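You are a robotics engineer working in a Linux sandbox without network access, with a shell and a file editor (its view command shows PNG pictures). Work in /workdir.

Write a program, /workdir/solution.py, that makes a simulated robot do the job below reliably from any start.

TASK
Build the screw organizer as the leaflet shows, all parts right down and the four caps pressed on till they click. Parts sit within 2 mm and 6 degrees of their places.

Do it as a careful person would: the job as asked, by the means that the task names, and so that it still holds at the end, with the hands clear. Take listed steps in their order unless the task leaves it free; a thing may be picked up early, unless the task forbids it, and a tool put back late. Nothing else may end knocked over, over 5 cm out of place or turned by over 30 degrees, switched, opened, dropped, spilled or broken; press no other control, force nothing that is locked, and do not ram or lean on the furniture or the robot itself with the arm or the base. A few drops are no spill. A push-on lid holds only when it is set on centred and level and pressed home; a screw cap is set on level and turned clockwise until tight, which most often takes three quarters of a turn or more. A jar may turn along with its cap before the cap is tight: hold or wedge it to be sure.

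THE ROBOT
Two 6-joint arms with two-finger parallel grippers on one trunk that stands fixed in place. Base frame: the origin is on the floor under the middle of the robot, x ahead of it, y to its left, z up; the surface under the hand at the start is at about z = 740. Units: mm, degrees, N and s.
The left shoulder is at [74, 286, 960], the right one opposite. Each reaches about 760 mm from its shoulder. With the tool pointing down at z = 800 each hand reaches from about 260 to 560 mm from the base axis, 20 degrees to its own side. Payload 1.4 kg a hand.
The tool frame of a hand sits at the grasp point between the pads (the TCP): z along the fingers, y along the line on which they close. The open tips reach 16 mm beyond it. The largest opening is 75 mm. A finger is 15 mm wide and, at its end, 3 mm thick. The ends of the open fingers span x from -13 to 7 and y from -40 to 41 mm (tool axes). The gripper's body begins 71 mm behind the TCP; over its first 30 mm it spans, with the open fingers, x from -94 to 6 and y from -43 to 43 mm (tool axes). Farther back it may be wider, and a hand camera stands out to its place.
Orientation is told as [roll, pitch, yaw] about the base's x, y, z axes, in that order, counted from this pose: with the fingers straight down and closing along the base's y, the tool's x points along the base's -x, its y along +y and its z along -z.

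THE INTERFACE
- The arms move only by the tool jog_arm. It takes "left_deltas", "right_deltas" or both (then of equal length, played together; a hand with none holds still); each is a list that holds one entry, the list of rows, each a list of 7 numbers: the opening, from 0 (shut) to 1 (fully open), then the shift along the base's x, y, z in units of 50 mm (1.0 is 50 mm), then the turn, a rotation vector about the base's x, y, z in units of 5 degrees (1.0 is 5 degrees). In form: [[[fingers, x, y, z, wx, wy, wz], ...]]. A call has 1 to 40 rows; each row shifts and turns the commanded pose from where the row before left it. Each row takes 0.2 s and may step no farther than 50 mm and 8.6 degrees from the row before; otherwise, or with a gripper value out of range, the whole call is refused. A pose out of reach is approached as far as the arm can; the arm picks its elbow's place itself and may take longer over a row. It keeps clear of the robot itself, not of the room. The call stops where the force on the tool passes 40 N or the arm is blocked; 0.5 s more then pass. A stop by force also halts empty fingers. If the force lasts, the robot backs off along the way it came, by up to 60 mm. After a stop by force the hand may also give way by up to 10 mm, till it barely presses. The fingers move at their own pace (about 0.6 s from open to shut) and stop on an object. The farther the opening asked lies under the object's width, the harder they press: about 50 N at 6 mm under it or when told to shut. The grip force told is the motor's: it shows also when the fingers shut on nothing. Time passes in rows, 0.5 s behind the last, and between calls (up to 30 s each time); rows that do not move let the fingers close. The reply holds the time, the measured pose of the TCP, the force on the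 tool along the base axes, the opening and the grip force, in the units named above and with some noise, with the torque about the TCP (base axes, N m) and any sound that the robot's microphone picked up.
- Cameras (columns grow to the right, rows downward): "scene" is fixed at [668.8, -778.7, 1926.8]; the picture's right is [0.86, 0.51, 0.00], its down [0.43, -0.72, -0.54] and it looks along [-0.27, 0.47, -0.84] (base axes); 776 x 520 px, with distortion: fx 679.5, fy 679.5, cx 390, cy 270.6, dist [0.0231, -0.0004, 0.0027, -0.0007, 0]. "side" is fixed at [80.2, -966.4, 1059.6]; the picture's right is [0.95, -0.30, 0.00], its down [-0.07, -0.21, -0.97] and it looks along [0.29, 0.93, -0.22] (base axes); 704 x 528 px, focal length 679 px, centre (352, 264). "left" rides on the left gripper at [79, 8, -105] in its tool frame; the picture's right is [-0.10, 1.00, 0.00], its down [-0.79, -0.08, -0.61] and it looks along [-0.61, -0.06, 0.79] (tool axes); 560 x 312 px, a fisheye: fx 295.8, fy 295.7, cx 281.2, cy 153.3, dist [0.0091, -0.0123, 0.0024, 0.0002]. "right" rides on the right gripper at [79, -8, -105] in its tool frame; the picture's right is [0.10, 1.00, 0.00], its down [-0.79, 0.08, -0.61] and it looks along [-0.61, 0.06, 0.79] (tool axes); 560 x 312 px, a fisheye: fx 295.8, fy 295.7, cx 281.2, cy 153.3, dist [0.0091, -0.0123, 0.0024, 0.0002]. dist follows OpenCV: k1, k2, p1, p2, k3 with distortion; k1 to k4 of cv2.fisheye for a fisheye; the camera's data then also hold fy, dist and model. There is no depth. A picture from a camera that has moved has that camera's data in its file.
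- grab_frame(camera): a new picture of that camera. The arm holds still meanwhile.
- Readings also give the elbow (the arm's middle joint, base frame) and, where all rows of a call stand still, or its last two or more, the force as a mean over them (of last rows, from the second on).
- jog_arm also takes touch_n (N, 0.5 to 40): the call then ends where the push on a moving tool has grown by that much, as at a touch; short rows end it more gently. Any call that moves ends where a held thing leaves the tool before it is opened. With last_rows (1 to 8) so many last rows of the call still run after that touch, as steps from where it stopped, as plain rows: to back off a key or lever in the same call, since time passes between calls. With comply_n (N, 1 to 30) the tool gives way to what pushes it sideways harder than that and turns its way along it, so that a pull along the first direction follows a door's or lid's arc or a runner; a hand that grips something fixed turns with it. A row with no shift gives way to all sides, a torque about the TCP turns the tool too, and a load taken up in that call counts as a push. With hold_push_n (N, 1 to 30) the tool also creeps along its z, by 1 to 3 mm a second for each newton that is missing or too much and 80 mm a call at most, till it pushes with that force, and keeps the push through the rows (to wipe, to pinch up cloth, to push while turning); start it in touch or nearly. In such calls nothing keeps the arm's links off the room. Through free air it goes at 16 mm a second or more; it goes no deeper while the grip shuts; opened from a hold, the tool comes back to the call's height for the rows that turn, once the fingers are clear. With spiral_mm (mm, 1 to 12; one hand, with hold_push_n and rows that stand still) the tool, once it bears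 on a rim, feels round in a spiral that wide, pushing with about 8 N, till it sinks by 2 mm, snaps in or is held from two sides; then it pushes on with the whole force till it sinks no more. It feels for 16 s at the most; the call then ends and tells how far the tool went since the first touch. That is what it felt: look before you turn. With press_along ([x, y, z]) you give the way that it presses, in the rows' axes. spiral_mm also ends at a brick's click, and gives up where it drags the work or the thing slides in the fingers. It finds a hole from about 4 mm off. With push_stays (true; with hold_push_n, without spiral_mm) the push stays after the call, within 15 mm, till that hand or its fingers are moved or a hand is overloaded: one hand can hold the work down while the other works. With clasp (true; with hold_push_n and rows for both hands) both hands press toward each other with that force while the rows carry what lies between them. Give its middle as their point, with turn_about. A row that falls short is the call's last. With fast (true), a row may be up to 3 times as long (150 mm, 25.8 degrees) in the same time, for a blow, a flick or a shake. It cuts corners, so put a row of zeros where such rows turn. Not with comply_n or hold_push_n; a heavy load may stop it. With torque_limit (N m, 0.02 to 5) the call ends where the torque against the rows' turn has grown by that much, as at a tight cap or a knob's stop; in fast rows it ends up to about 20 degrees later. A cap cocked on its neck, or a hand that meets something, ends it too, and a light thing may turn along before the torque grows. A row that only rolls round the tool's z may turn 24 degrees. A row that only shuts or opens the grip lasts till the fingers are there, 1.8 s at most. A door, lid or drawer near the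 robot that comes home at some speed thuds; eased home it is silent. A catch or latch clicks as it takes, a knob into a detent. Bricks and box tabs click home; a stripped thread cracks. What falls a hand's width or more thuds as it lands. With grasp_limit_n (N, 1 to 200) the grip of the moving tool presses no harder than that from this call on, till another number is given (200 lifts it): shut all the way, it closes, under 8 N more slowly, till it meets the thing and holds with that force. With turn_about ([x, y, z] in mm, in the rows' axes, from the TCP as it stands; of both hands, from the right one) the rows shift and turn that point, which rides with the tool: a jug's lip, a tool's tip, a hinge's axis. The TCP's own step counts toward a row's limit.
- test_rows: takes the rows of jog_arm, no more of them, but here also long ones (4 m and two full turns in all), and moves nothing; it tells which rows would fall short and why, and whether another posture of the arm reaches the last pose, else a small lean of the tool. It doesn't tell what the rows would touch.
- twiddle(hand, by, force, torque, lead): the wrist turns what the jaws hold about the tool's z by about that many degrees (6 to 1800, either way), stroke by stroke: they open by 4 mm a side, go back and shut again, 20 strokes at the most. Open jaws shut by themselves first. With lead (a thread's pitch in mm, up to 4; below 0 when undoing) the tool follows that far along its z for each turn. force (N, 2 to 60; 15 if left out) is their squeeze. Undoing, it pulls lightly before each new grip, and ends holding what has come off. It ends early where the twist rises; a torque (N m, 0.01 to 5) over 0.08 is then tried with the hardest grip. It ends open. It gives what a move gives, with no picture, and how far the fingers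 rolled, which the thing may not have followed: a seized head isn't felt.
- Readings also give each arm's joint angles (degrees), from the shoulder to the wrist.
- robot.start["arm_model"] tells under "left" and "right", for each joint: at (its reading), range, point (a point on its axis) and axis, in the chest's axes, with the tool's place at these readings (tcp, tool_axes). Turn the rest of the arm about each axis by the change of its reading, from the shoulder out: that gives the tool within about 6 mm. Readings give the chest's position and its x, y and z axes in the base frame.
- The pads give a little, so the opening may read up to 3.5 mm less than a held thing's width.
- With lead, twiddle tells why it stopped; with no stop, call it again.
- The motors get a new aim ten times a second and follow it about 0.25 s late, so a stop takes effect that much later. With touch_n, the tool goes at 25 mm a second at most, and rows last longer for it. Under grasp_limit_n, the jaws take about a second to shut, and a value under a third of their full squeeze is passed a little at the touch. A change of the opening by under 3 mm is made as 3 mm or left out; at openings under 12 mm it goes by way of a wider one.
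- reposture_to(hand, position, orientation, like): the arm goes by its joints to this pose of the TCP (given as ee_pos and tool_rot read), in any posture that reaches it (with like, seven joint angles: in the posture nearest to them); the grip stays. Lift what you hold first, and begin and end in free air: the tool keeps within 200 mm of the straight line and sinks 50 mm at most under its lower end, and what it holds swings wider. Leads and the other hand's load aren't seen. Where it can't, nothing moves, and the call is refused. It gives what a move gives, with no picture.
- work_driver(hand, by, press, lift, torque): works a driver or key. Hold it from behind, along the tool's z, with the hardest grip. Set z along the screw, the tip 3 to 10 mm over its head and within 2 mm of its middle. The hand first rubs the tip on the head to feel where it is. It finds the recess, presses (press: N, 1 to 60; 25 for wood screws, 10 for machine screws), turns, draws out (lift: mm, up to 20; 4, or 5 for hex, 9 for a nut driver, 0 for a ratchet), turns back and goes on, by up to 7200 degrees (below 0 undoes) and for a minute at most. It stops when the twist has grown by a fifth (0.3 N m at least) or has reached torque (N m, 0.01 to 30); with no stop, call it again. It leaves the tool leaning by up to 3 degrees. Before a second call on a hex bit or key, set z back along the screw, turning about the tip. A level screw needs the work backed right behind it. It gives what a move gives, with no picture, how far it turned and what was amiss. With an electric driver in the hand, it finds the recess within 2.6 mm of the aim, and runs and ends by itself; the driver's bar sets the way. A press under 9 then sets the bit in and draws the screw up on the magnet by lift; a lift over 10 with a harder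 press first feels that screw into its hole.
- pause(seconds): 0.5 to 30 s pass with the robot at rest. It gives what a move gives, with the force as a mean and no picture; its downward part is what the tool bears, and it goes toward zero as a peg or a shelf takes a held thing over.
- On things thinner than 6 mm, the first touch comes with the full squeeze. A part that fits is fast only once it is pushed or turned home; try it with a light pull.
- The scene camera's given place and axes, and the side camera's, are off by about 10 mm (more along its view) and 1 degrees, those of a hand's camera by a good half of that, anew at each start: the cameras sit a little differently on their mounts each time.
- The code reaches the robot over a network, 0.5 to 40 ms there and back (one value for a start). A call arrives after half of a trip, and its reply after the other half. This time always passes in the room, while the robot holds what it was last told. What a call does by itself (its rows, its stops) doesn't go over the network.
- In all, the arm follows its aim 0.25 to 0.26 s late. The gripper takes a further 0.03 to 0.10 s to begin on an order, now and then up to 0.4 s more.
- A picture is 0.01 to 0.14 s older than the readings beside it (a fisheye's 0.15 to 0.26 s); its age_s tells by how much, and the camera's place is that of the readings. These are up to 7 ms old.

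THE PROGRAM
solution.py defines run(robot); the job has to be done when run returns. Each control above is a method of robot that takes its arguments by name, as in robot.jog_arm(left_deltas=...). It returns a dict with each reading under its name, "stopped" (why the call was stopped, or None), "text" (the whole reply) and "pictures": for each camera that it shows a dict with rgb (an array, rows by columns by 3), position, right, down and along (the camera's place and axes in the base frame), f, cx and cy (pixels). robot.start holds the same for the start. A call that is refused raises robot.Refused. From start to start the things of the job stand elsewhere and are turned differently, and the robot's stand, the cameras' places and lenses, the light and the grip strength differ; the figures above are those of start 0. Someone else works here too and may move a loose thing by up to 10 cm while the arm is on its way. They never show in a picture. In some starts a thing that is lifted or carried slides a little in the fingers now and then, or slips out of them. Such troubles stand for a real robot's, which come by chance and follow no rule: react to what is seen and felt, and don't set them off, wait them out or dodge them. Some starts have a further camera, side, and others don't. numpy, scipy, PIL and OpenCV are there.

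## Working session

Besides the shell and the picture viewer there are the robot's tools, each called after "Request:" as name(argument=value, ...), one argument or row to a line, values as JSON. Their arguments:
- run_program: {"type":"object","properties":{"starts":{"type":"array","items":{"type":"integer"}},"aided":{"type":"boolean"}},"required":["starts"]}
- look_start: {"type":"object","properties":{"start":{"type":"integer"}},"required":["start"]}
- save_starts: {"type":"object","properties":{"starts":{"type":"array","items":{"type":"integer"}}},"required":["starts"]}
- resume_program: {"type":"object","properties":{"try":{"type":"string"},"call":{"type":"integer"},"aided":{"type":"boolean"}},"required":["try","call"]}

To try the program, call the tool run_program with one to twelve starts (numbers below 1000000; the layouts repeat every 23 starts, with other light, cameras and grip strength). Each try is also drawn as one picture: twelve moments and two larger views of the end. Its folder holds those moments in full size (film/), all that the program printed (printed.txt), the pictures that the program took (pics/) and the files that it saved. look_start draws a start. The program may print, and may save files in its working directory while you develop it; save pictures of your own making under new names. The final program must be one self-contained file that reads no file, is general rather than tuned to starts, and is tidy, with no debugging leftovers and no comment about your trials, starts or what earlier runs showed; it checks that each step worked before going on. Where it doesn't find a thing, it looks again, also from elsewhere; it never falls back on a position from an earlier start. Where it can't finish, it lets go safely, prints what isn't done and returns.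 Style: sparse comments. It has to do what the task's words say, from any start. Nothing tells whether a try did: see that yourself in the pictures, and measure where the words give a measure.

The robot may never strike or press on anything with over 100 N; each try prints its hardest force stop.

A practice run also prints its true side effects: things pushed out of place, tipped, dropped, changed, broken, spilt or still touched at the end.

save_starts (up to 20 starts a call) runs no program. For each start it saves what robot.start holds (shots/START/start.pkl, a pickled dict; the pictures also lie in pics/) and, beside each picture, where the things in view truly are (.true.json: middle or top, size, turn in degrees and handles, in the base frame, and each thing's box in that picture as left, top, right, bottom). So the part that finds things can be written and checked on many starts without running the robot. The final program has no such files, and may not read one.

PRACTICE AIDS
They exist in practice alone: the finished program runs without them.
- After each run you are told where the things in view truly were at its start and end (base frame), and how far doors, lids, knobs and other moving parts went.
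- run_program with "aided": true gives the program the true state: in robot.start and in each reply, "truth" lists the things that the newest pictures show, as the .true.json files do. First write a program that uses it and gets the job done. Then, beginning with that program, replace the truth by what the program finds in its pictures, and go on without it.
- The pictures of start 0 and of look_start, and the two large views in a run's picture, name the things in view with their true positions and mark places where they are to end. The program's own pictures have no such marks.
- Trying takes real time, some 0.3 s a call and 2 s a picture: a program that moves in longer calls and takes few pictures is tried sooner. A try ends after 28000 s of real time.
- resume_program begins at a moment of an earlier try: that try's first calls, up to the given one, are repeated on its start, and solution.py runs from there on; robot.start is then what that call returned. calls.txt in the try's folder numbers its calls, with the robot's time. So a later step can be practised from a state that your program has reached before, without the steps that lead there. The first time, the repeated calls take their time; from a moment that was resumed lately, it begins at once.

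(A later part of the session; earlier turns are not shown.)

Request:
run_program(
  starts=[92,93,94,98,99,102,104,107,109,111,112,114],
)

```text
start 92: the program ran to its end; ended at 1294 s after 1047 calls; force stops 0; side effects: none; picture: runs/019_start92/film.png
truly, at the start (base frame, mm): corner post middle [269.0, 151.0, 775.0], turned -178.0 degrees; corner post middle [264.0, 224.0, 775.0], turned 8.0 degrees; corner post middle [533.0, 102.0, 775.0], turned -143.0 degrees; corner post middle [581.0, 189.0, 775.0], turned -156.0 degrees; long wall middle [482.0, 190.0, 778.0], turned -90.0 degrees; long wall middle [424.0, 190.0, 778.0], turned -90.0 degrees; short wall middle [366.0, 190.0, 778.0], turned -90.0 degrees; short wall middle [308.0, 190.0, 778.0], turned -90.0 degrees; long divider middle [424.0, -430.0, 777.0], turned -90.0 degrees; cross divider middle [308.0, -430.0, 775.0], turned -90.0 degrees; long divider middle [482.0, -430.0, 777.0], turned -90.0 degrees; cross divider middle [366.0, -430.0, 775.0], turned -90.0 degrees; post cap middle [260.0, -233.0, 751.0], turned -48.0 degrees; post cap middle [366.0, -288.0, 762.0], turned -90.0 degrees; post cap middle [424.0, -288.0, 762.0], turned -90.0 degrees; post cap middle [534.0, -227.0, 751.0], turned 121.0 degrees
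truly, at the end (base frame, mm): corner post middle [465.0, -220.0, 790.0], turned 89.0 degrees; corner post middle [325.0, -220.0, 790.0], turned 0.0 degrees; corner post middle [325.0, -20.0, 790.0], turned -90.0 degrees; corner post middle [465.0, -20.0, 790.0], turned 180.0 degrees; long wall middle [325.0, -121.0, 796.0], turned -90.0 degrees; long wall middle [465.0, -120.0, 796.0], turned -90.0 degrees; short wall middle [395.0, -21.0, 796.0], turned 0.0 degrees; short wall middle [395.0, -220.0, 796.0], turned -180.0 degrees; long divider middle [417.0, -121.0, 791.0], turned 90.0 degrees; cross divider middle [395.0, -153.0, 793.0], turned -1.0 degrees; long divider middle [372.0, -119.0, 791.0], turned 90.0 degrees; cross divider middle [395.0, -87.0, 793.0], turned -2.0 degrees; post cap middle [325.0, -220.0, 828.0], turned -174.0 degrees; post cap middle [465.0, -220.0, 828.0], turned -178.0 degrees; post cap middle [325.0, -20.0, 828.0], turned 113.0 degrees; post cap middle [465.0, -20.0, 828.0], turned 167.0 degrees
home 16

start 93: the program ran to its end; ended at 452 s after 370 calls; force stops 0; side effects: none; picture: runs/019_start93/film.png
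truly, at the start (base frame, mm): corner post middle [335.0, 280.0, 775.0], turned -55.0 degrees; corner post middle [318.0, 218.0, 775.0], turned -136.0 degrees; corner post middle [674.0, 363.0, 775.0], turned -144.0 degrees; corner post middle [633.0, 208.0, 775.0], turned 93.0 degrees; long wall middle [582.0, 340.0, 778.0], turned -90.0 degrees; long wall middle [524.0, 340.0, 778.0], turned -90.0 degrees; short wall middle [466.0, 340.0, 778.0], turned -90.0 degrees; short wall middle [408.0, 340.0, 778.0], turned -90.0 degrees; long divider middle [524.0, -280.0, 777.0], turned -90.0 degrees; cross divider middle [408.0, -280.0, 775.0], turned -90.0 degrees; long divider middle [582.0, -280.0, 777.0], turned -90.0 degrees; cross divider middle [466.0, -280.0, 775.0], turned -90.0 degrees; post cap middle [330.0, -171.0, 751.0], turned 134.0 degrees; post cap middle [467.0, -167.0, 760.0], turned -118.0 degrees; post cap middle [524.0, -138.0, 762.0], turned -90.0 degrees; post cap middle [636.0, -101.0, 751.0], turned 52.0 degrees
truly, at the end (base frame, mm): corner post middle [425.0, -70.0, 790.0], turned 0.0 degrees; corner post middle [425.0, 130.0, 790.0], turned -90.0 degrees; corner post middle [565.0, 130.0, 790.0], turned -180.0 degrees; corner post middle [565.0, -70.0, 790.0], turned 90.0 degrees; long wall middle [582.0, 340.0, 778.0], turned -90.0 degrees; long wall middle [524.0, 340.0, 778.0], turned -90.0 degrees; short wall middle [466.0, 340.0, 778.0], turned -90.0 degrees; short wall middle [408.0, 340.0, 778.0], turned -90.0 degrees; long divider middle [517.0, 30.0, 791.0], turned 90.0 degrees; cross divider middle [408.0, -280.0, 775.0], turned -90.0 degrees; long divider middle [582.0, -280.0, 777.0], turned -90.0 degrees; cross divider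 middle [466.0, -280.0, 775.0], turned -90.0 degrees; post cap middle [330.0, -171.0, 751.0], turned 134.0 degrees; post cap middle [467.0, -167.0, 760.0], turned -118.0 degrees; post cap middle [524.0, -138.0, 762.0], turned -90.0 degrees; post cap middle [636.0, -101.0, 751.0], turned 52.0 degrees
Trying again: the right hand has met something
Trying again: the right arm was stopped: stopped in row 21 (right hand): the arm was blocked; the commanded pose is now the measured one
Trying again: the right arm was stopped: out of reach
Trying again: the right arm was stopped: out of reach
Trying again: the right arm was stopped: out of reach
Trying again: the right arm was stopped: out of reach
Trying again: the right arm was stopped: out of reach
Trying again: the right arm was stopped: out of reach
Trying again: the right arm was stopped: out of reach
Trying again: the right arm was stopped: out of reach
Withdrawing: the right arm was stopped: out of reach
Withdrawing: the right arm was stopped: out of reach
Withdrawing: the right arm was stopped: out of reach
Withdrawing: the right arm was stopped: out of reach
home 5

start 94: the program ran to its end; ended at 1258 s after 953 calls; force stops 0; side effects: none; picture: runs/019_start94/film.png
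truly, at the start (base frame, mm): corner post middle [312.0, 330.0, 775.0], turned -35.0 degrees; corner post middle [281.0, 403.0, 752.0], turned 86.0 degrees; corner post middle [584.0, 404.0, 775.0], turned -62.0 degrees; corner post middle [580.0, 222.0, 775.0], turned 31.0 degrees; long wall middle [532.0, 340.0, 778.0], turned -90.0 degrees; long wall middle [474.0, 340.0, 778.0], turned -90.0 degrees; short wall middle [416.0, 340.0, 778.0], turned -90.0 degrees; short wall middle [358.0, 340.0, 778.0], turned -90.0 degrees; long divider middle [474.0, -280.0, 777.0], turned -90.0 degrees; cross divider middle [358.0, -280.0, 775.0], turned -90.0 degrees; long divider middle [532.0, -280.0, 777.0], turned -90.0 degrees; cross divider middle [416.0, -280.0, 775.0], turned -90.0 degrees; post cap middle [302.0, -153.0, 751.0], turned 97.0 degrees; post cap middle [386.0, -171.0, 760.0], turned -178.0 degrees; post cap middle [474.0, -138.0, 762.0], turned -90.0 degrees; post cap middle [581.0, -110.0, 751.0], turned -32.0 degrees
truly, at the end (base frame, mm): corner post middle [376.0, 130.0, 790.0], turned -90.0 degrees; corner post middle [516.0, -70.0, 790.0], turned 90.0 degrees; corner post middle [516.0, 130.0, 790.0], turned -180.0 degrees; corner post middle [376.0, -70.0, 790.0], turned 0.0 degrees; long wall middle [533.0, 340.0, 778.0], turned -90.0 degrees; long wall middle [475.0, 340.0, 778.0], turned -90.0 degrees; short wall middle [417.0, 340.0, 778.0], turned -90.0 degrees; short wall middle [359.0, 340.0, 778.0], turned -90.0 degrees; long divider middle [411.0, 30.0, 788.0], turned -90.0 degrees; cross divider middle [359.0, -280.0, 775.0], turned -90.0 degrees; long divider middle [446.0, 30.0, 776.0], turned -90.0 degrees; cross divider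 middle [417.0, -280.0, 775.0], turned -90.0 degrees; post cap middle [302.0, -153.0, 751.0], turned 97.0 degrees; post cap middle [387.0, -171.0, 760.0], turned -178.0 degrees; post cap middle [475.0, -138.0, 762.0], turned -90.0 degrees; post cap middle [581.0, -110.0, 751.0], turned -32.0 degrees
Trying again: the long divider has slid in the hand
Trying again: the long divider has slid in the hand
Trying again: the long divider does not go in
Trying again: the long divider is not in its place
Trying again: no grasp takes the long divider to its place
Trying again: no grasp takes the long divider to its place
Trying again: no grasp takes the long divider to its place
Trying again: no grasp takes the long divider to its place
Trying again: no grasp takes the long divider to its place
Trying again: no grasp takes the long divider to its place
home 5

start 98: the program ran to its end; ended at 1429 s after 1093 calls; force stops 0; side effects: none; picture: runs/019_start98/film.png
truly, at the start (base frame, mm): corner post middle [277.0, 296.0, 752.0], turned -170.0 degrees; corner post middle [280.0, 126.0, 775.0], turned 78.0 degrees; corner post middle [609.0, 220.0, 752.0], turned 64.0 degrees; corner post middle [603.0, 158.0, 752.0], turned 92.0 degrees; long wall middle [532.0, 240.0, 778.0], turned -90.0 degrees; long wall middle [474.0, 240.0, 778.0], turned -90.0 degrees; short wall middle [416.0, 240.0, 778.0], turned -90.0 degrees; short wall middle [358.0, 240.0, 778.0], turned -90.0 degrees; long divider middle [474.0, -380.0, 777.0], turned -90.0 degrees; cross divider middle [358.0, -380.0, 775.0], turned -90.0 degrees; long divider middle [532.0, -380.0, 777.0], turned -90.0 degrees; cross divider middle [416.0, -380.0, 775.0], turned -90.0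 degrees; post cap middle [306.0, -305.0, 751.0], turned 33.0 degrees; post cap middle [415.0, -263.0, 760.0], turned 1.0 degrees; post cap middle [485.0, -215.0, 760.0], turned -173.0 degrees; post cap middle [532.0, -238.0, 762.0], turned -90.0 degrees
truly, at the end (base frame, mm): corner post middle [515.0, -170.0, 790.0], turned 90.0 degrees; corner post middle [515.0, 30.0, 790.0], turned 180.0 degrees; corner post middle [375.0, -170.0, 790.0], turned 0.0 degrees; corner post middle [375.0, 30.0, 790.0], turned -90.0 degrees; long wall middle [515.0, -71.0, 796.0], turned 90.0 degrees; long wall middle [375.0, -70.0, 796.0], turned -90.0 degrees; short wall middle [445.0, 30.0, 796.0], turned 0.0 degrees; short wall middle [444.0, -171.0, 796.0], turned -180.0 degrees; long divider middle [467.0, -71.0, 791.0], turned 90.0 degrees; cross divider middle [444.0, -103.0, 793.0], turned -1.0 degrees; long divider middle [422.0, -69.0, 791.0], turned -90.0 degrees; cross divider middle [444.0, -37.0, 793.0], turned -1.0 degrees; post cap middle [375.0, 30.0, 828.0], turned 176.0 degrees; post cap middle [515.0, 30.0, 828.0], turned 129.0 degrees; post cap middle [515.0, -170.0, 828.0], turned -166.0 degrees; post cap middle [375.0, -170.0, 828.0], turned 86.0 degrees
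home 16

start 99: the program ran to its end; ended at 1472 s after 1089 calls; force stops 0; side effects: og wall is still touched; picture: runs/019_start99/film.png
truly, at the start (base frame, mm): corner post middle [411.0, -270.0, 775.0], turned -50.0 degrees; corner post middle [376.0, -317.0, 775.0], turned -169.0 degrees; corner post middle [718.0, 123.0, 775.0], turned 177.0 degrees; corner post middle [678.0, 43.0, 775.0], turned 84.0 degrees; long wall middle [632.0, 90.0, 778.0], turned -90.0 degrees; long wall middle [574.0, 90.0, 778.0], turned -90.0 degrees; short wall middle [516.0, 90.0, 778.0], turned -90.0 degrees; short wall middle [458.0, 90.0, 778.0], turned -90.0 degrees; long divider middle [574.0, -530.0, 777.0], turned -90.0 degrees; cross divider middle [458.0, -530.0, 775.0], turned -90.0 degrees; long divider middle [632.0, -530.0, 777.0], turned -90.0 degrees; cross divider middle [516.0, -530.0, 775.0], turned -90.0 degrees; post cap middle [458.0, -388.0, 762.0], turned -90.0 degrees; post cap middle [516.0, -388.0, 762.0], turned -90.0 degrees; post cap middle [574.0, -388.0, 762.0], turned -90.0 degrees; post cap middle [670.0, -321.0, 751.0], turned 174.0 degrees
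truly, at the end (base frame, mm): corner post middle [475.0, -120.0, 790.0], turned -90.0 degrees; corner post middle [579.0, -326.0, 779.0], turned 101.0 degrees; corner post middle [475.0, -320.0, 790.0], turned 0.0 degrees; corner post middle [619.0, -121.0, 802.0], turned 179.0 degrees; long wall middle [632.0, 90.0, 778.0], turned -90.0 degrees; long wall middle [612.0, -225.0, 849.0], turned 89.0 degrees; short wall middle [516.0, 90.0, 778.0], turned -90.0 degrees; short wall middle [458.0, 90.0, 778.0], turned -90.0 degrees; long divider middle [522.0, -220.0, 791.0], turned 90.0 degrees; cross divider middle [544.0, -253.0, 793.0], turned 0.0 degrees; long divider middle [567.0, -220.0, 791.0], turned 90.0 degrees; cross divider middle [544.0, -187.0, 793.0], turned 0.0 degrees; post cap middle [458.0, -388.0, 762.0], turned -90.0 degrees; post cap middle [516.0, -388.0, 762.0], turned -90.0 degrees; post cap middle [574.0, -388.0, 762.0], turned -90.0 degrees; post cap middle [631.0, -388.0, 762.0], turned 174.0 degrees
Trying again: the corner post is not where it was
Trying again: no way to a place where the hands can meet
Trying again: the long wall has slid in the hand
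Trying again: the long wall has slid in the hand
Trying again: the long wall jams between the posts
Trying again: the long wall jams between the posts
home 6

start 102: the program ran to its end; ended at 1286 s after 1101 calls; force stops 0; side effects: og wall is still touched; picture: runs/019_start102/film.png
truly, at the start (base frame, mm): corner post middle [401.0, -246.0, 775.0], turned -129.0 degrees; corner post middle [398.0, 144.0, 775.0], turned 155.0 degrees; corner post middle [669.0, 42.0, 775.0], turned -163.0 degrees; corner post middle [716.0, 18.0, 775.0], turned -154.0 degrees; long wall middle [632.0, 90.0, 778.0], turned -90.0 degrees; long wall middle [574.0, 90.0, 778.0], turned -90.0 degrees; short wall middle [516.0, 90.0, 778.0], turned -90.0 degrees; short wall middle [458.0, 90.0, 778.0], turned -90.0 degrees; long divider middle [574.0, -530.0, 777.0], turned -90.0 degrees; cross divider middle [458.0, -530.0, 775.0], turned -90.0 degrees; long divider middle [632.0, -530.0, 777.0], turned -90.0 degrees; cross divider middle [516.0, -530.0, 775.0], turned -90.0 degrees; post cap middle [409.0, -436.0, 751.0], turned 87.0 degrees; post cap middle [516.0, -388.0, 762.0], turned -90.0 degrees; post cap middle [574.0, -388.0, 762.0], turned -90.0 degrees; post cap middle [678.0, -367.0, 751.0], turned 172.0 degrees
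truly, at the end (base frame, mm): corner post middle [472.0, -321.0, 790.0], turned 0.0 degrees; corner post middle [618.0, -372.0, 773.0], turned -18.0 degrees; corner post middle [613.0, -121.0, 790.0], turned 179.0 degrees; corner post middle [473.0, -121.0, 790.0], turned -91.0 degrees; long wall middle [632.0, 88.0, 778.0], turned -90.0 degrees; long wall middle [424.0, -106.0, 1037.0], turned 126.0 degrees; short wall middle [516.0, 89.0, 778.0], turned -90.0 degrees; short wall middle [458.0, 90.0, 778.0], turned -90.0 degrees; long divider middle [564.0, -221.0, 791.0], turned 90.0 degrees; cross divider middle [542.0, -188.0, 793.0], turned 0.0 degrees; long divider middle [519.0, -220.0, 791.0], turned 90.0 degrees; cross divider middle [542.0, -254.0, 793.0], turned -1.0 degrees; post cap middle [409.0, -436.0, 751.0], turned 87.0 degrees; post cap middle [512.0, -389.0, 762.0], turned -90.0 degrees; post cap middle [570.0, -389.0, 762.0], turned -90.0 degrees; post cap middle [678.0, -367.0, 751.0], turned 172.0 degrees
Trying again: the right hand has met something
Trying again: the right hand has met something
Trying again: the right hand has met something
Trying again: the right hand has met something
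Trying again: the long wall has shifted
Trying again: the long wall does not go in
Trying again: the long wall jams between the posts
home 6

start 104: the program ran to its end; ended at 697 s after 460 calls; force stops 0; side effects: none; picture: runs/019_start104/film.png
truly, at the start (base frame, mm): corner post middle [321.0, 373.0, 775.0], turned -78.0 degrees; corner post middle [328.0, 160.0, 752.0], turned 15.0 degrees; corner post middle [634.0, 213.0, 775.0], turned 131.0 degrees; corner post middle [638.0, 266.0, 775.0], turned -71.0 degrees; long wall middle [582.0, 340.0, 778.0], turned -90.0 degrees; long wall middle [524.0, 340.0, 778.0], turned -90.0 degrees; short wall middle [466.0, 340.0, 778.0], turned -90.0 degrees; short wall middle [408.0, 340.0, 778.0], turned -90.0 degrees; long divider middle [524.0, -280.0, 777.0], turned -90.0 degrees; cross divider middle [408.0, -280.0, 775.0], turned -90.0 degrees; long divider middle [582.0, -280.0, 777.0], turned -90.0 degrees; cross divider middle [466.0, -280.0, 775.0], turned -90.0 degrees; post cap middle [357.0, -73.0, 751.0], turned 39.0 degrees; post cap middle [466.0, -138.0, 762.0], turned -90.0 degrees; post cap middle [524.0, -138.0, 762.0], turned -90.0 degrees; post cap middle [642.0, -63.0, 751.0], turned 146.0 degrees
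truly, at the end (base frame, mm): corner post middle [565.0, 130.0, 790.0], turned 180.0 degrees; corner post middle [425.0, -70.0, 790.0], turned 0.0 degrees; corner post middle [565.0, -70.0, 790.0], turned 91.0 degrees; corner post middle [425.0, 130.0, 790.0], turned -91.0 degrees; long wall middle [582.0, 340.0, 778.0], turned -90.0 degrees; long wall middle [524.0, 340.0, 778.0], turned -90.0 degrees; short wall middle [466.0, 340.0, 778.0], turned -90.0 degrees; short wall middle [408.0, 340.0, 778.0], turned -90.0 degrees; long divider middle [530.0, 30.0, 788.0], turned -90.0 degrees; cross divider middle [408.0, -280.0, 775.0], turned -90.0 degrees; long divider middle [585.0, -280.0, 777.0], turned -90.0 degrees; cross divider middle [466.0, -280.0, 775.0], turned -90.0 degrees; post cap middle [357.0, -73.0, 751.0], turned 39.0 degrees; post cap middle [466.0, -138.0, 762.0], turned -90.0 degrees; post cap middle [524.0, -138.0, 762.0], turned -90.0 degrees; post cap middle [409.0, -138.0, 762.0], turned -34.0 degrees
Trying again: the long divider is not in its place
Trying again: the right hand has met something
Trying again: no grasp takes the long divider to its place
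Trying again: the right hand has met something
Trying again: no grasp takes the long divider to its place
Trying again: the right hand has met something
Trying again: no grasp takes the long divider to its place
Trying again: the right hand has met something
Trying again: no grasp takes the long divider to its place
Trying again: the right hand has met something
home 4

start 107: the program ran to its end; ended at 1468 s after 1108 calls; force stops 0; side effects: og post is still touched; og button is still touched; picture: runs/019_start107/film.png
truly, at the start (base frame, mm): corner post middle [632.0, -25.0, 756.0], turned 28.0 degrees; corner post middle [324.0, 147.0, 775.0], turned -41.0 degrees; corner post middle [655.0, 332.0, 775.0], turned -31.0 degrees; corner post middle [630.0, 246.0, 775.0], turned -125.0 degrees; long wall middle [582.0, 340.0, 778.0], turned -90.0 degrees; long wall middle [524.0, 340.0, 778.0], turned -90.0 degrees; short wall middle [466.0, 340.0, 778.0], turned -90.0 degrees; short wall middle [408.0, 340.0, 778.0], turned -90.0 degrees; long divider middle [524.0, -280.0, 777.0], turned -90.0 degrees; cross divider middle [408.0, -280.0, 775.0], turned -90.0 degrees; long divider middle [582.0, -280.0, 777.0], turned -90.0 degrees; cross divider middle [466.0, -280.0, 775.0], turned -90.0 degrees; post cap middle [353.0, -184.0, 751.0], turned -121.0 degrees; post cap middle [466.0, -138.0, 762.0], turned -90.0 degrees; post cap middle [524.0, -138.0, 762.0], turned -90.0 degrees; post cap middle [652.0, -78.0, 755.0], turned 168.0 degrees
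truly, at the end (base frame, mm): corner post middle [565.0, -71.0, 790.0], turned 90.0 degrees; corner post middle [565.0, 130.0, 790.0], turned 180.0 degrees; corner post middle [425.0, -70.0, 790.0], turned 0.0 degrees; corner post middle [425.0, 130.0, 790.0], turned -90.0 degrees; long wall middle [425.0, 30.0, 796.0], turned 90.0 degrees; long wall middle [565.0, 29.0, 796.0], turned 90.0 degrees; short wall middle [494.0, 130.0, 796.0], turned 180.0 degrees; short wall middle [495.0, -71.0, 796.0], turned 180.0 degrees; long divider middle [517.0, 30.0, 791.0], turned -90.0 degrees; cross divider middle [494.0, -3.0, 793.0], turned 180.0 degrees; long divider middle [472.0, 30.0, 791.0], turned -90.0 degrees; cross divider middle [494.0, 63.0, 793.0], turned 180.0 degrees; post cap middle [565.0, 129.0, 829.0], turned -123.0 degrees; post cap middle [466.0, -138.0, 762.0], turned -90.0 degrees; post cap middle [524.0, -138.0, 762.0], turned -90.0 degrees; post cap middle [408.0, -139.0, 762.0], turned 17.0 degrees
Trying again: the right hand has met something
Trying again: no way to a place where the hands can meet
Trying again: the long wall has slid in the hand
Trying again: the left hand has met something
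home 12

start 109: the program ran to its end; ended at 787 s after 340 calls; force stops 0; side effects: none; picture: runs/019_start109/film.png
truly, at the start (base frame, mm): corner post middle [339.0, 204.0, 761.0], turned -114.0 degrees; corner post middle [207.0, 302.0, 752.0], turned -93.0 degrees; corner post middle [572.0, 263.0, 775.0], turned -77.0 degrees; corner post middle [519.0, 177.0, 775.0], turned 162.0 degrees; long wall middle [482.0, 290.0, 778.0], turned -90.0 degrees; long wall middle [424.0, 290.0, 778.0], turned -90.0 degrees; short wall middle [366.0, 290.0, 778.0], turned -90.0 degrees; short wall middle [308.0, 291.0, 778.0], turned -90.0 degrees; long divider middle [424.0, -330.0, 777.0], turned -90.0 degrees; cross divider middle [308.0, -330.0, 775.0], turned -90.0 degrees; long divider middle [482.0, -330.0, 777.0], turned -90.0 degrees; cross divider middle [366.0, -330.0, 775.0], turned -90.0 degrees; post cap middle [224.0, -259.0, 751.0], turned 149.0 degrees; post cap middle [366.0, -188.0, 762.0], turned -90.0 degrees; post cap middle [424.0, -188.0, 762.0], turned -90.0 degrees; post cap middle [531.0, -165.0, 751.0], turned 152.0 degrees
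truly, at the end (base frame, mm): corner post middle [465.0, -120.0, 790.0], turned 90.0 degrees; corner post middle [207.0, 302.0, 752.0], turned -93.0 degrees; corner post middle [465.0, 80.0, 790.0], turned 180.0 degrees; corner post middle [325.0, 80.0, 790.0], turned -90.0 degrees; long wall middle [482.0, 290.0, 778.0], turned -90.0 degrees; long wall middle [424.0, 290.0, 778.0], turned -90.0 degrees; short wall middle [366.0, 290.0, 778.0], turned -90.0 degrees; short wall middle [308.0, 291.0, 778.0], turned -91.0 degrees; long divider middle [424.0, -330.0, 777.0], turned -90.0 degrees; cross divider middle [308.0, -330.0, 775.0], turned -90.0 degrees; long divider middle [482.0, -330.0, 777.0], turned -90.0 degrees; cross divider middle [366.0, -330.0, 775.0], turned -90.0 degrees; post cap middle [224.0, -259.0, 751.0], turned 149.0 degrees; post cap middle [366.0, -188.0, 762.0], turned -90.0 degrees; post cap middle [424.0, -188.0, 762.0], turned -90.0 degrees; post cap middle [531.0, -165.0, 751.0], turned 152.0 degrees
Trying again: the left arm was stopped: out of reach
Trying again: the left arm was stopped: out of reach
Trying again: the left arm was stopped: out of reach
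Trying again: the left arm was stopped: out of reach
Trying again: the left arm was stopped: out of reach
Trying again: the left arm was stopped: out of reach
Trying again: the left arm was stopped: out of reach
Trying again: the left arm was stopped: out of reach
Trying again: the left arm was stopped: out of reach
Trying again: the left arm was stopped: out of reach
home 3

start 111: the program ran to its end; ended at 1358 s after 1023 calls; force stops 0; side effects: og button is still touched; picture: runs/019_start111/film.png
truly, at the start (base frame, mm): corner post middle [334.0, 271.0, 775.0], turned -87.0 degrees; corner post middle [431.0, 438.0, 784.0], turned 140.0 degrees; corner post middle [656.0, 324.0, 752.0], turned -93.0 degrees; corner post middle [630.0, 212.0, 775.0], turned 37.0 degrees; long wall middle [582.0, 340.0, 778.0], turned -90.0 degrees; long wall middle [524.0, 340.0, 778.0], turned -90.0 degrees; short wall middle [466.0, 340.0, 778.0], turned -90.0 degrees; short wall middle [408.0, 340.0, 778.0], turned -90.0 degrees; long divider middle [524.0, -280.0, 777.0], turned -90.0 degrees; cross divider middle [408.0, -280.0, 775.0], turned -90.0 degrees; long divider middle [582.0, -280.0, 777.0], turned -90.0 degrees; cross divider middle [466.0, -280.0, 775.0], turned -90.0 degrees; post cap middle [351.0, -141.0, 751.0], turned -46.0 degrees; post cap middle [466.0, -138.0, 762.0], turned -90.0 degrees; post cap middle [524.0, -138.0, 762.0], turned -90.0 degrees; post cap middle [627.0, -137.0, 751.0], turned 75.0 degrees
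truly, at the end (base frame, mm): corner post middle [565.0, 130.0, 790.0], turned -179.0 degrees; corner post middle [565.0, -70.0, 802.0], turned 178.0 degrees; corner post middle [425.0, -70.0, 790.0], turned 0.0 degrees; corner post middle [425.0, 130.0, 790.0], turned -90.0 degrees; long wall middle [425.0, 29.0, 796.0], turned -90.0 degrees; long wall middle [566.0, 30.0, 796.0], turned 90.0 degrees; short wall middle [494.0, 129.0, 796.0], turned 180.0 degrees; short wall middle [495.0, -70.0, 796.0], turned -180.0 degrees; long divider middle [517.0, 30.0, 791.0], turned 90.0 degrees; cross divider middle [494.0, -3.0, 793.0], turned 180.0 degrees; long divider middle [472.0, 30.0, 791.0], turned -90.0 degrees; cross divider middle [494.0, 63.0, 793.0], turned -179.0 degrees; post cap middle [560.0, 132.0, 846.0], turned -161.0 degrees; post cap middle [466.0, -138.0, 762.0], turned -90.0 degrees; post cap middle [524.0, -138.0, 762.0], turned -90.0 degrees; post cap middle [627.0, -137.0, 751.0], turned 75.0 degrees
Trying again: the corner post is not where it was
Trying again: the left hand has met something
Trying again: the left arm was held up
home 12

start 112: the program ran to its end; ended at 1027 s after 761 calls; force stops 0; side effects: none; picture: runs/019_start112/film.png
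truly, at the start (base frame, mm): corner post middle [370.0, -391.0, 775.0], turned -85.0 degrees; corner post middle [383.0, -265.0, 775.0], turned -46.0 degrees; corner post middle [574.0, -52.0, 785.0], turned -90.0 degrees; corner post middle [687.0, -8.0, 775.0], turned 126.0 degrees; long wall middle [632.0, 90.0, 778.0], turned -90.0 degrees; long wall middle [574.0, 90.0, 778.0], turned -90.0 degrees; short wall middle [516.0, 90.0, 778.0], turned -90.0 degrees; short wall middle [458.0, 90.0, 778.0], turned -90.0 degrees; long divider middle [574.0, -530.0, 777.0], turned -90.0 degrees; cross divider middle [458.0, -530.0, 775.0], turned -90.0 degrees; long divider middle [632.0, -530.0, 777.0], turned -90.0 degrees; cross divider middle [516.0, -530.0, 775.0], turned -90.0 degrees; post cap middle [392.0, -340.0, 751.0], turned -68.0 degrees; post cap middle [487.0, -419.0, 760.0], turned -94.0 degrees; post cap middle [574.0, -388.0, 762.0], turned -90.0 degrees; post cap middle [682.0, -302.0, 751.0], turned 27.0 degrees
truly, at the end (base frame, mm): corner post middle [472.0, -120.0, 790.0], turned -91.0 degrees; corner post middle [470.0, -320.0, 790.0], turned -1.0 degrees; corner post middle [612.0, -122.0, 790.0], turned 180.0 degrees; corner post middle [610.0, -322.0, 790.0], turned 90.0 degrees; long wall middle [631.0, 88.0, 778.0], turned -91.0 degrees; long wall middle [471.0, -220.0, 796.0], turned 90.0 degrees; short wall middle [515.0, 89.0, 778.0], turned -91.0 degrees; short wall middle [457.0, 90.0, 778.0], turned -91.0 degrees; long divider middle [563.0, -221.0, 791.0], turned 90.0 degrees; cross divider middle [541.0, -188.0, 793.0], turned 1.0 degrees; long divider middle [519.0, -222.0, 791.0], turned 90.0 degrees; cross divider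 middle [541.0, -254.0, 793.0], turned 2.0 degrees; post cap middle [392.0, -340.0, 751.0], turned -68.0 degrees; post cap middle [481.0, -420.0, 760.0], turned -94.0 degrees; post cap middle [569.0, -389.0, 762.0], turned -91.0 degrees; post cap middle [453.0, -389.0, 762.0], turned 143.0 degrees
Trying again: no way to a place where the hands can meet
Trying again: a part does not come off its place
Trying again: a part does not come off its place
Trying again: the long divider has shifted
Trying again: the long divider has slid in the hand
Trying again: no grasp takes the long wall to its place
Trying again: the right arm was held up
Trying again: the right arm was held up
Trying again: the right arm was held up
Trying again: the right arm was held up
Trying again: the right arm was held up
Trying again: the right arm was held up
Trying again: the long wall has slid in the hand
Trying again: no grasp takes the long wall to its place
Trying again: no grasp takes the long wall to its place
Trying again: no grasp takes the long wall to its place
Trying again: no grasp takes the long wall to its place
Trying again: no grasp takes the long wall to its place
Trying again: no grasp takes the long wall to its place
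Trying again: no grasp takes the long wall to its place
Trying again: no grasp takes the long wall to its place
Trying again: no grasp takes the long wall to its place
Trying again: no grasp takes the long wall to its place
home 9

start 114: the program ran to its end; ended at 989 s after 610 calls; force stops 0; side effects: none; picture: runs/019_start114/film.png
truly, at the start (base frame, mm): corner post middle [514.0, 93.0, 784.0], turned 21.0 degrees; corner post middle [391.0, -222.0, 775.0], turned 49.0 degrees; corner post middle [691.0, 183.0, 775.0], turned 69.0 degrees; corner post middle [699.0, 54.0, 752.0], turned 72.0 degrees; long wall middle [632.0, 190.0, 778.0], turned -90.0 degrees; long wall middle [574.0, 190.0, 778.0], turned -90.0 degrees; short wall middle [516.0, 190.0, 778.0], turned -90.0 degrees; short wall middle [458.0, 190.0, 778.0], turned -90.0 degrees; long divider middle [574.0, -430.0, 777.0], turned -90.0 degrees; cross divider middle [458.0, -430.0, 775.0], turned -90.0 degrees; long divider middle [632.0, -430.0, 777.0], turned -90.0 degrees; cross divider middle [516.0, -430.0, 775.0], turned -90.0 degrees; post cap middle [420.0, -271.0, 751.0], turned 125.0 degrees; post cap middle [516.0, -288.0, 762.0], turned -90.0 degrees; post cap middle [574.0, -288.0, 762.0], turned -90.0 degrees; post cap middle [632.0, -288.0, 762.0], turned -90.0 degrees
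truly, at the end (base frame, mm): corner post middle [475.0, -20.0, 790.0], turned -90.0 degrees; corner post middle [615.0, -221.0, 790.0], turned 90.0 degrees; corner post middle [615.0, -20.0, 790.0], turned -180.0 degrees; corner post middle [475.0, -220.0, 790.0], turned 0.0 degrees; long wall middle [629.0, 190.0, 778.0], turned -90.0 degrees; long wall middle [574.0, 190.0, 778.0], turned -90.0 degrees; short wall middle [516.0, 190.0, 778.0], turned -90.0 degrees; short wall middle [458.0, 190.0, 778.0], turned -90.0 degrees; long divider middle [567.0, -120.0, 791.0], turned 90.0 degrees; cross divider middle [458.0, -430.0, 775.0], turned -90.0 degrees; long divider middle [635.0, -448.0, 777.0], turned -90.0 degrees; cross divider middle [516.0, -430.0, 775.0], turned -90.0 degrees; post cap middle [420.0, -271.0, 751.0], turned 126.0 degrees; post cap middle [516.0, -288.0, 762.0], turned -90.0 degrees; post cap middle [574.0, -288.0, 762.0], turned -90.0 degrees; post cap middle [632.0, -288.0, 762.0], turned -90.0 degrees
Trying again: the corner post is not where it was
Trying again: the left hand has met something
Trying again: the left hand has met something
Trying again: the corner post is not where it was
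Trying again: the left hand has met something
Trying again: the left hand has met something
Trying again: the left hand has met something
Trying again: the long divider has slid in the hand
Trying again: the long divider has shifted
Trying again: no grasp takes the long divider to its place
Trying again: no grasp takes the long divider to its place
Trying again: no grasp takes the long divider to its place
Trying again: no grasp takes the long divider to its place
Trying again: no grasp takes the long divider to its place
Trying again: no grasp takes the long divider to its place
Trying again: no grasp takes the long divider to its place
Trying again: no grasp takes the long divider to its place
Trying again: no grasp takes the long divider to its place
home 5
```

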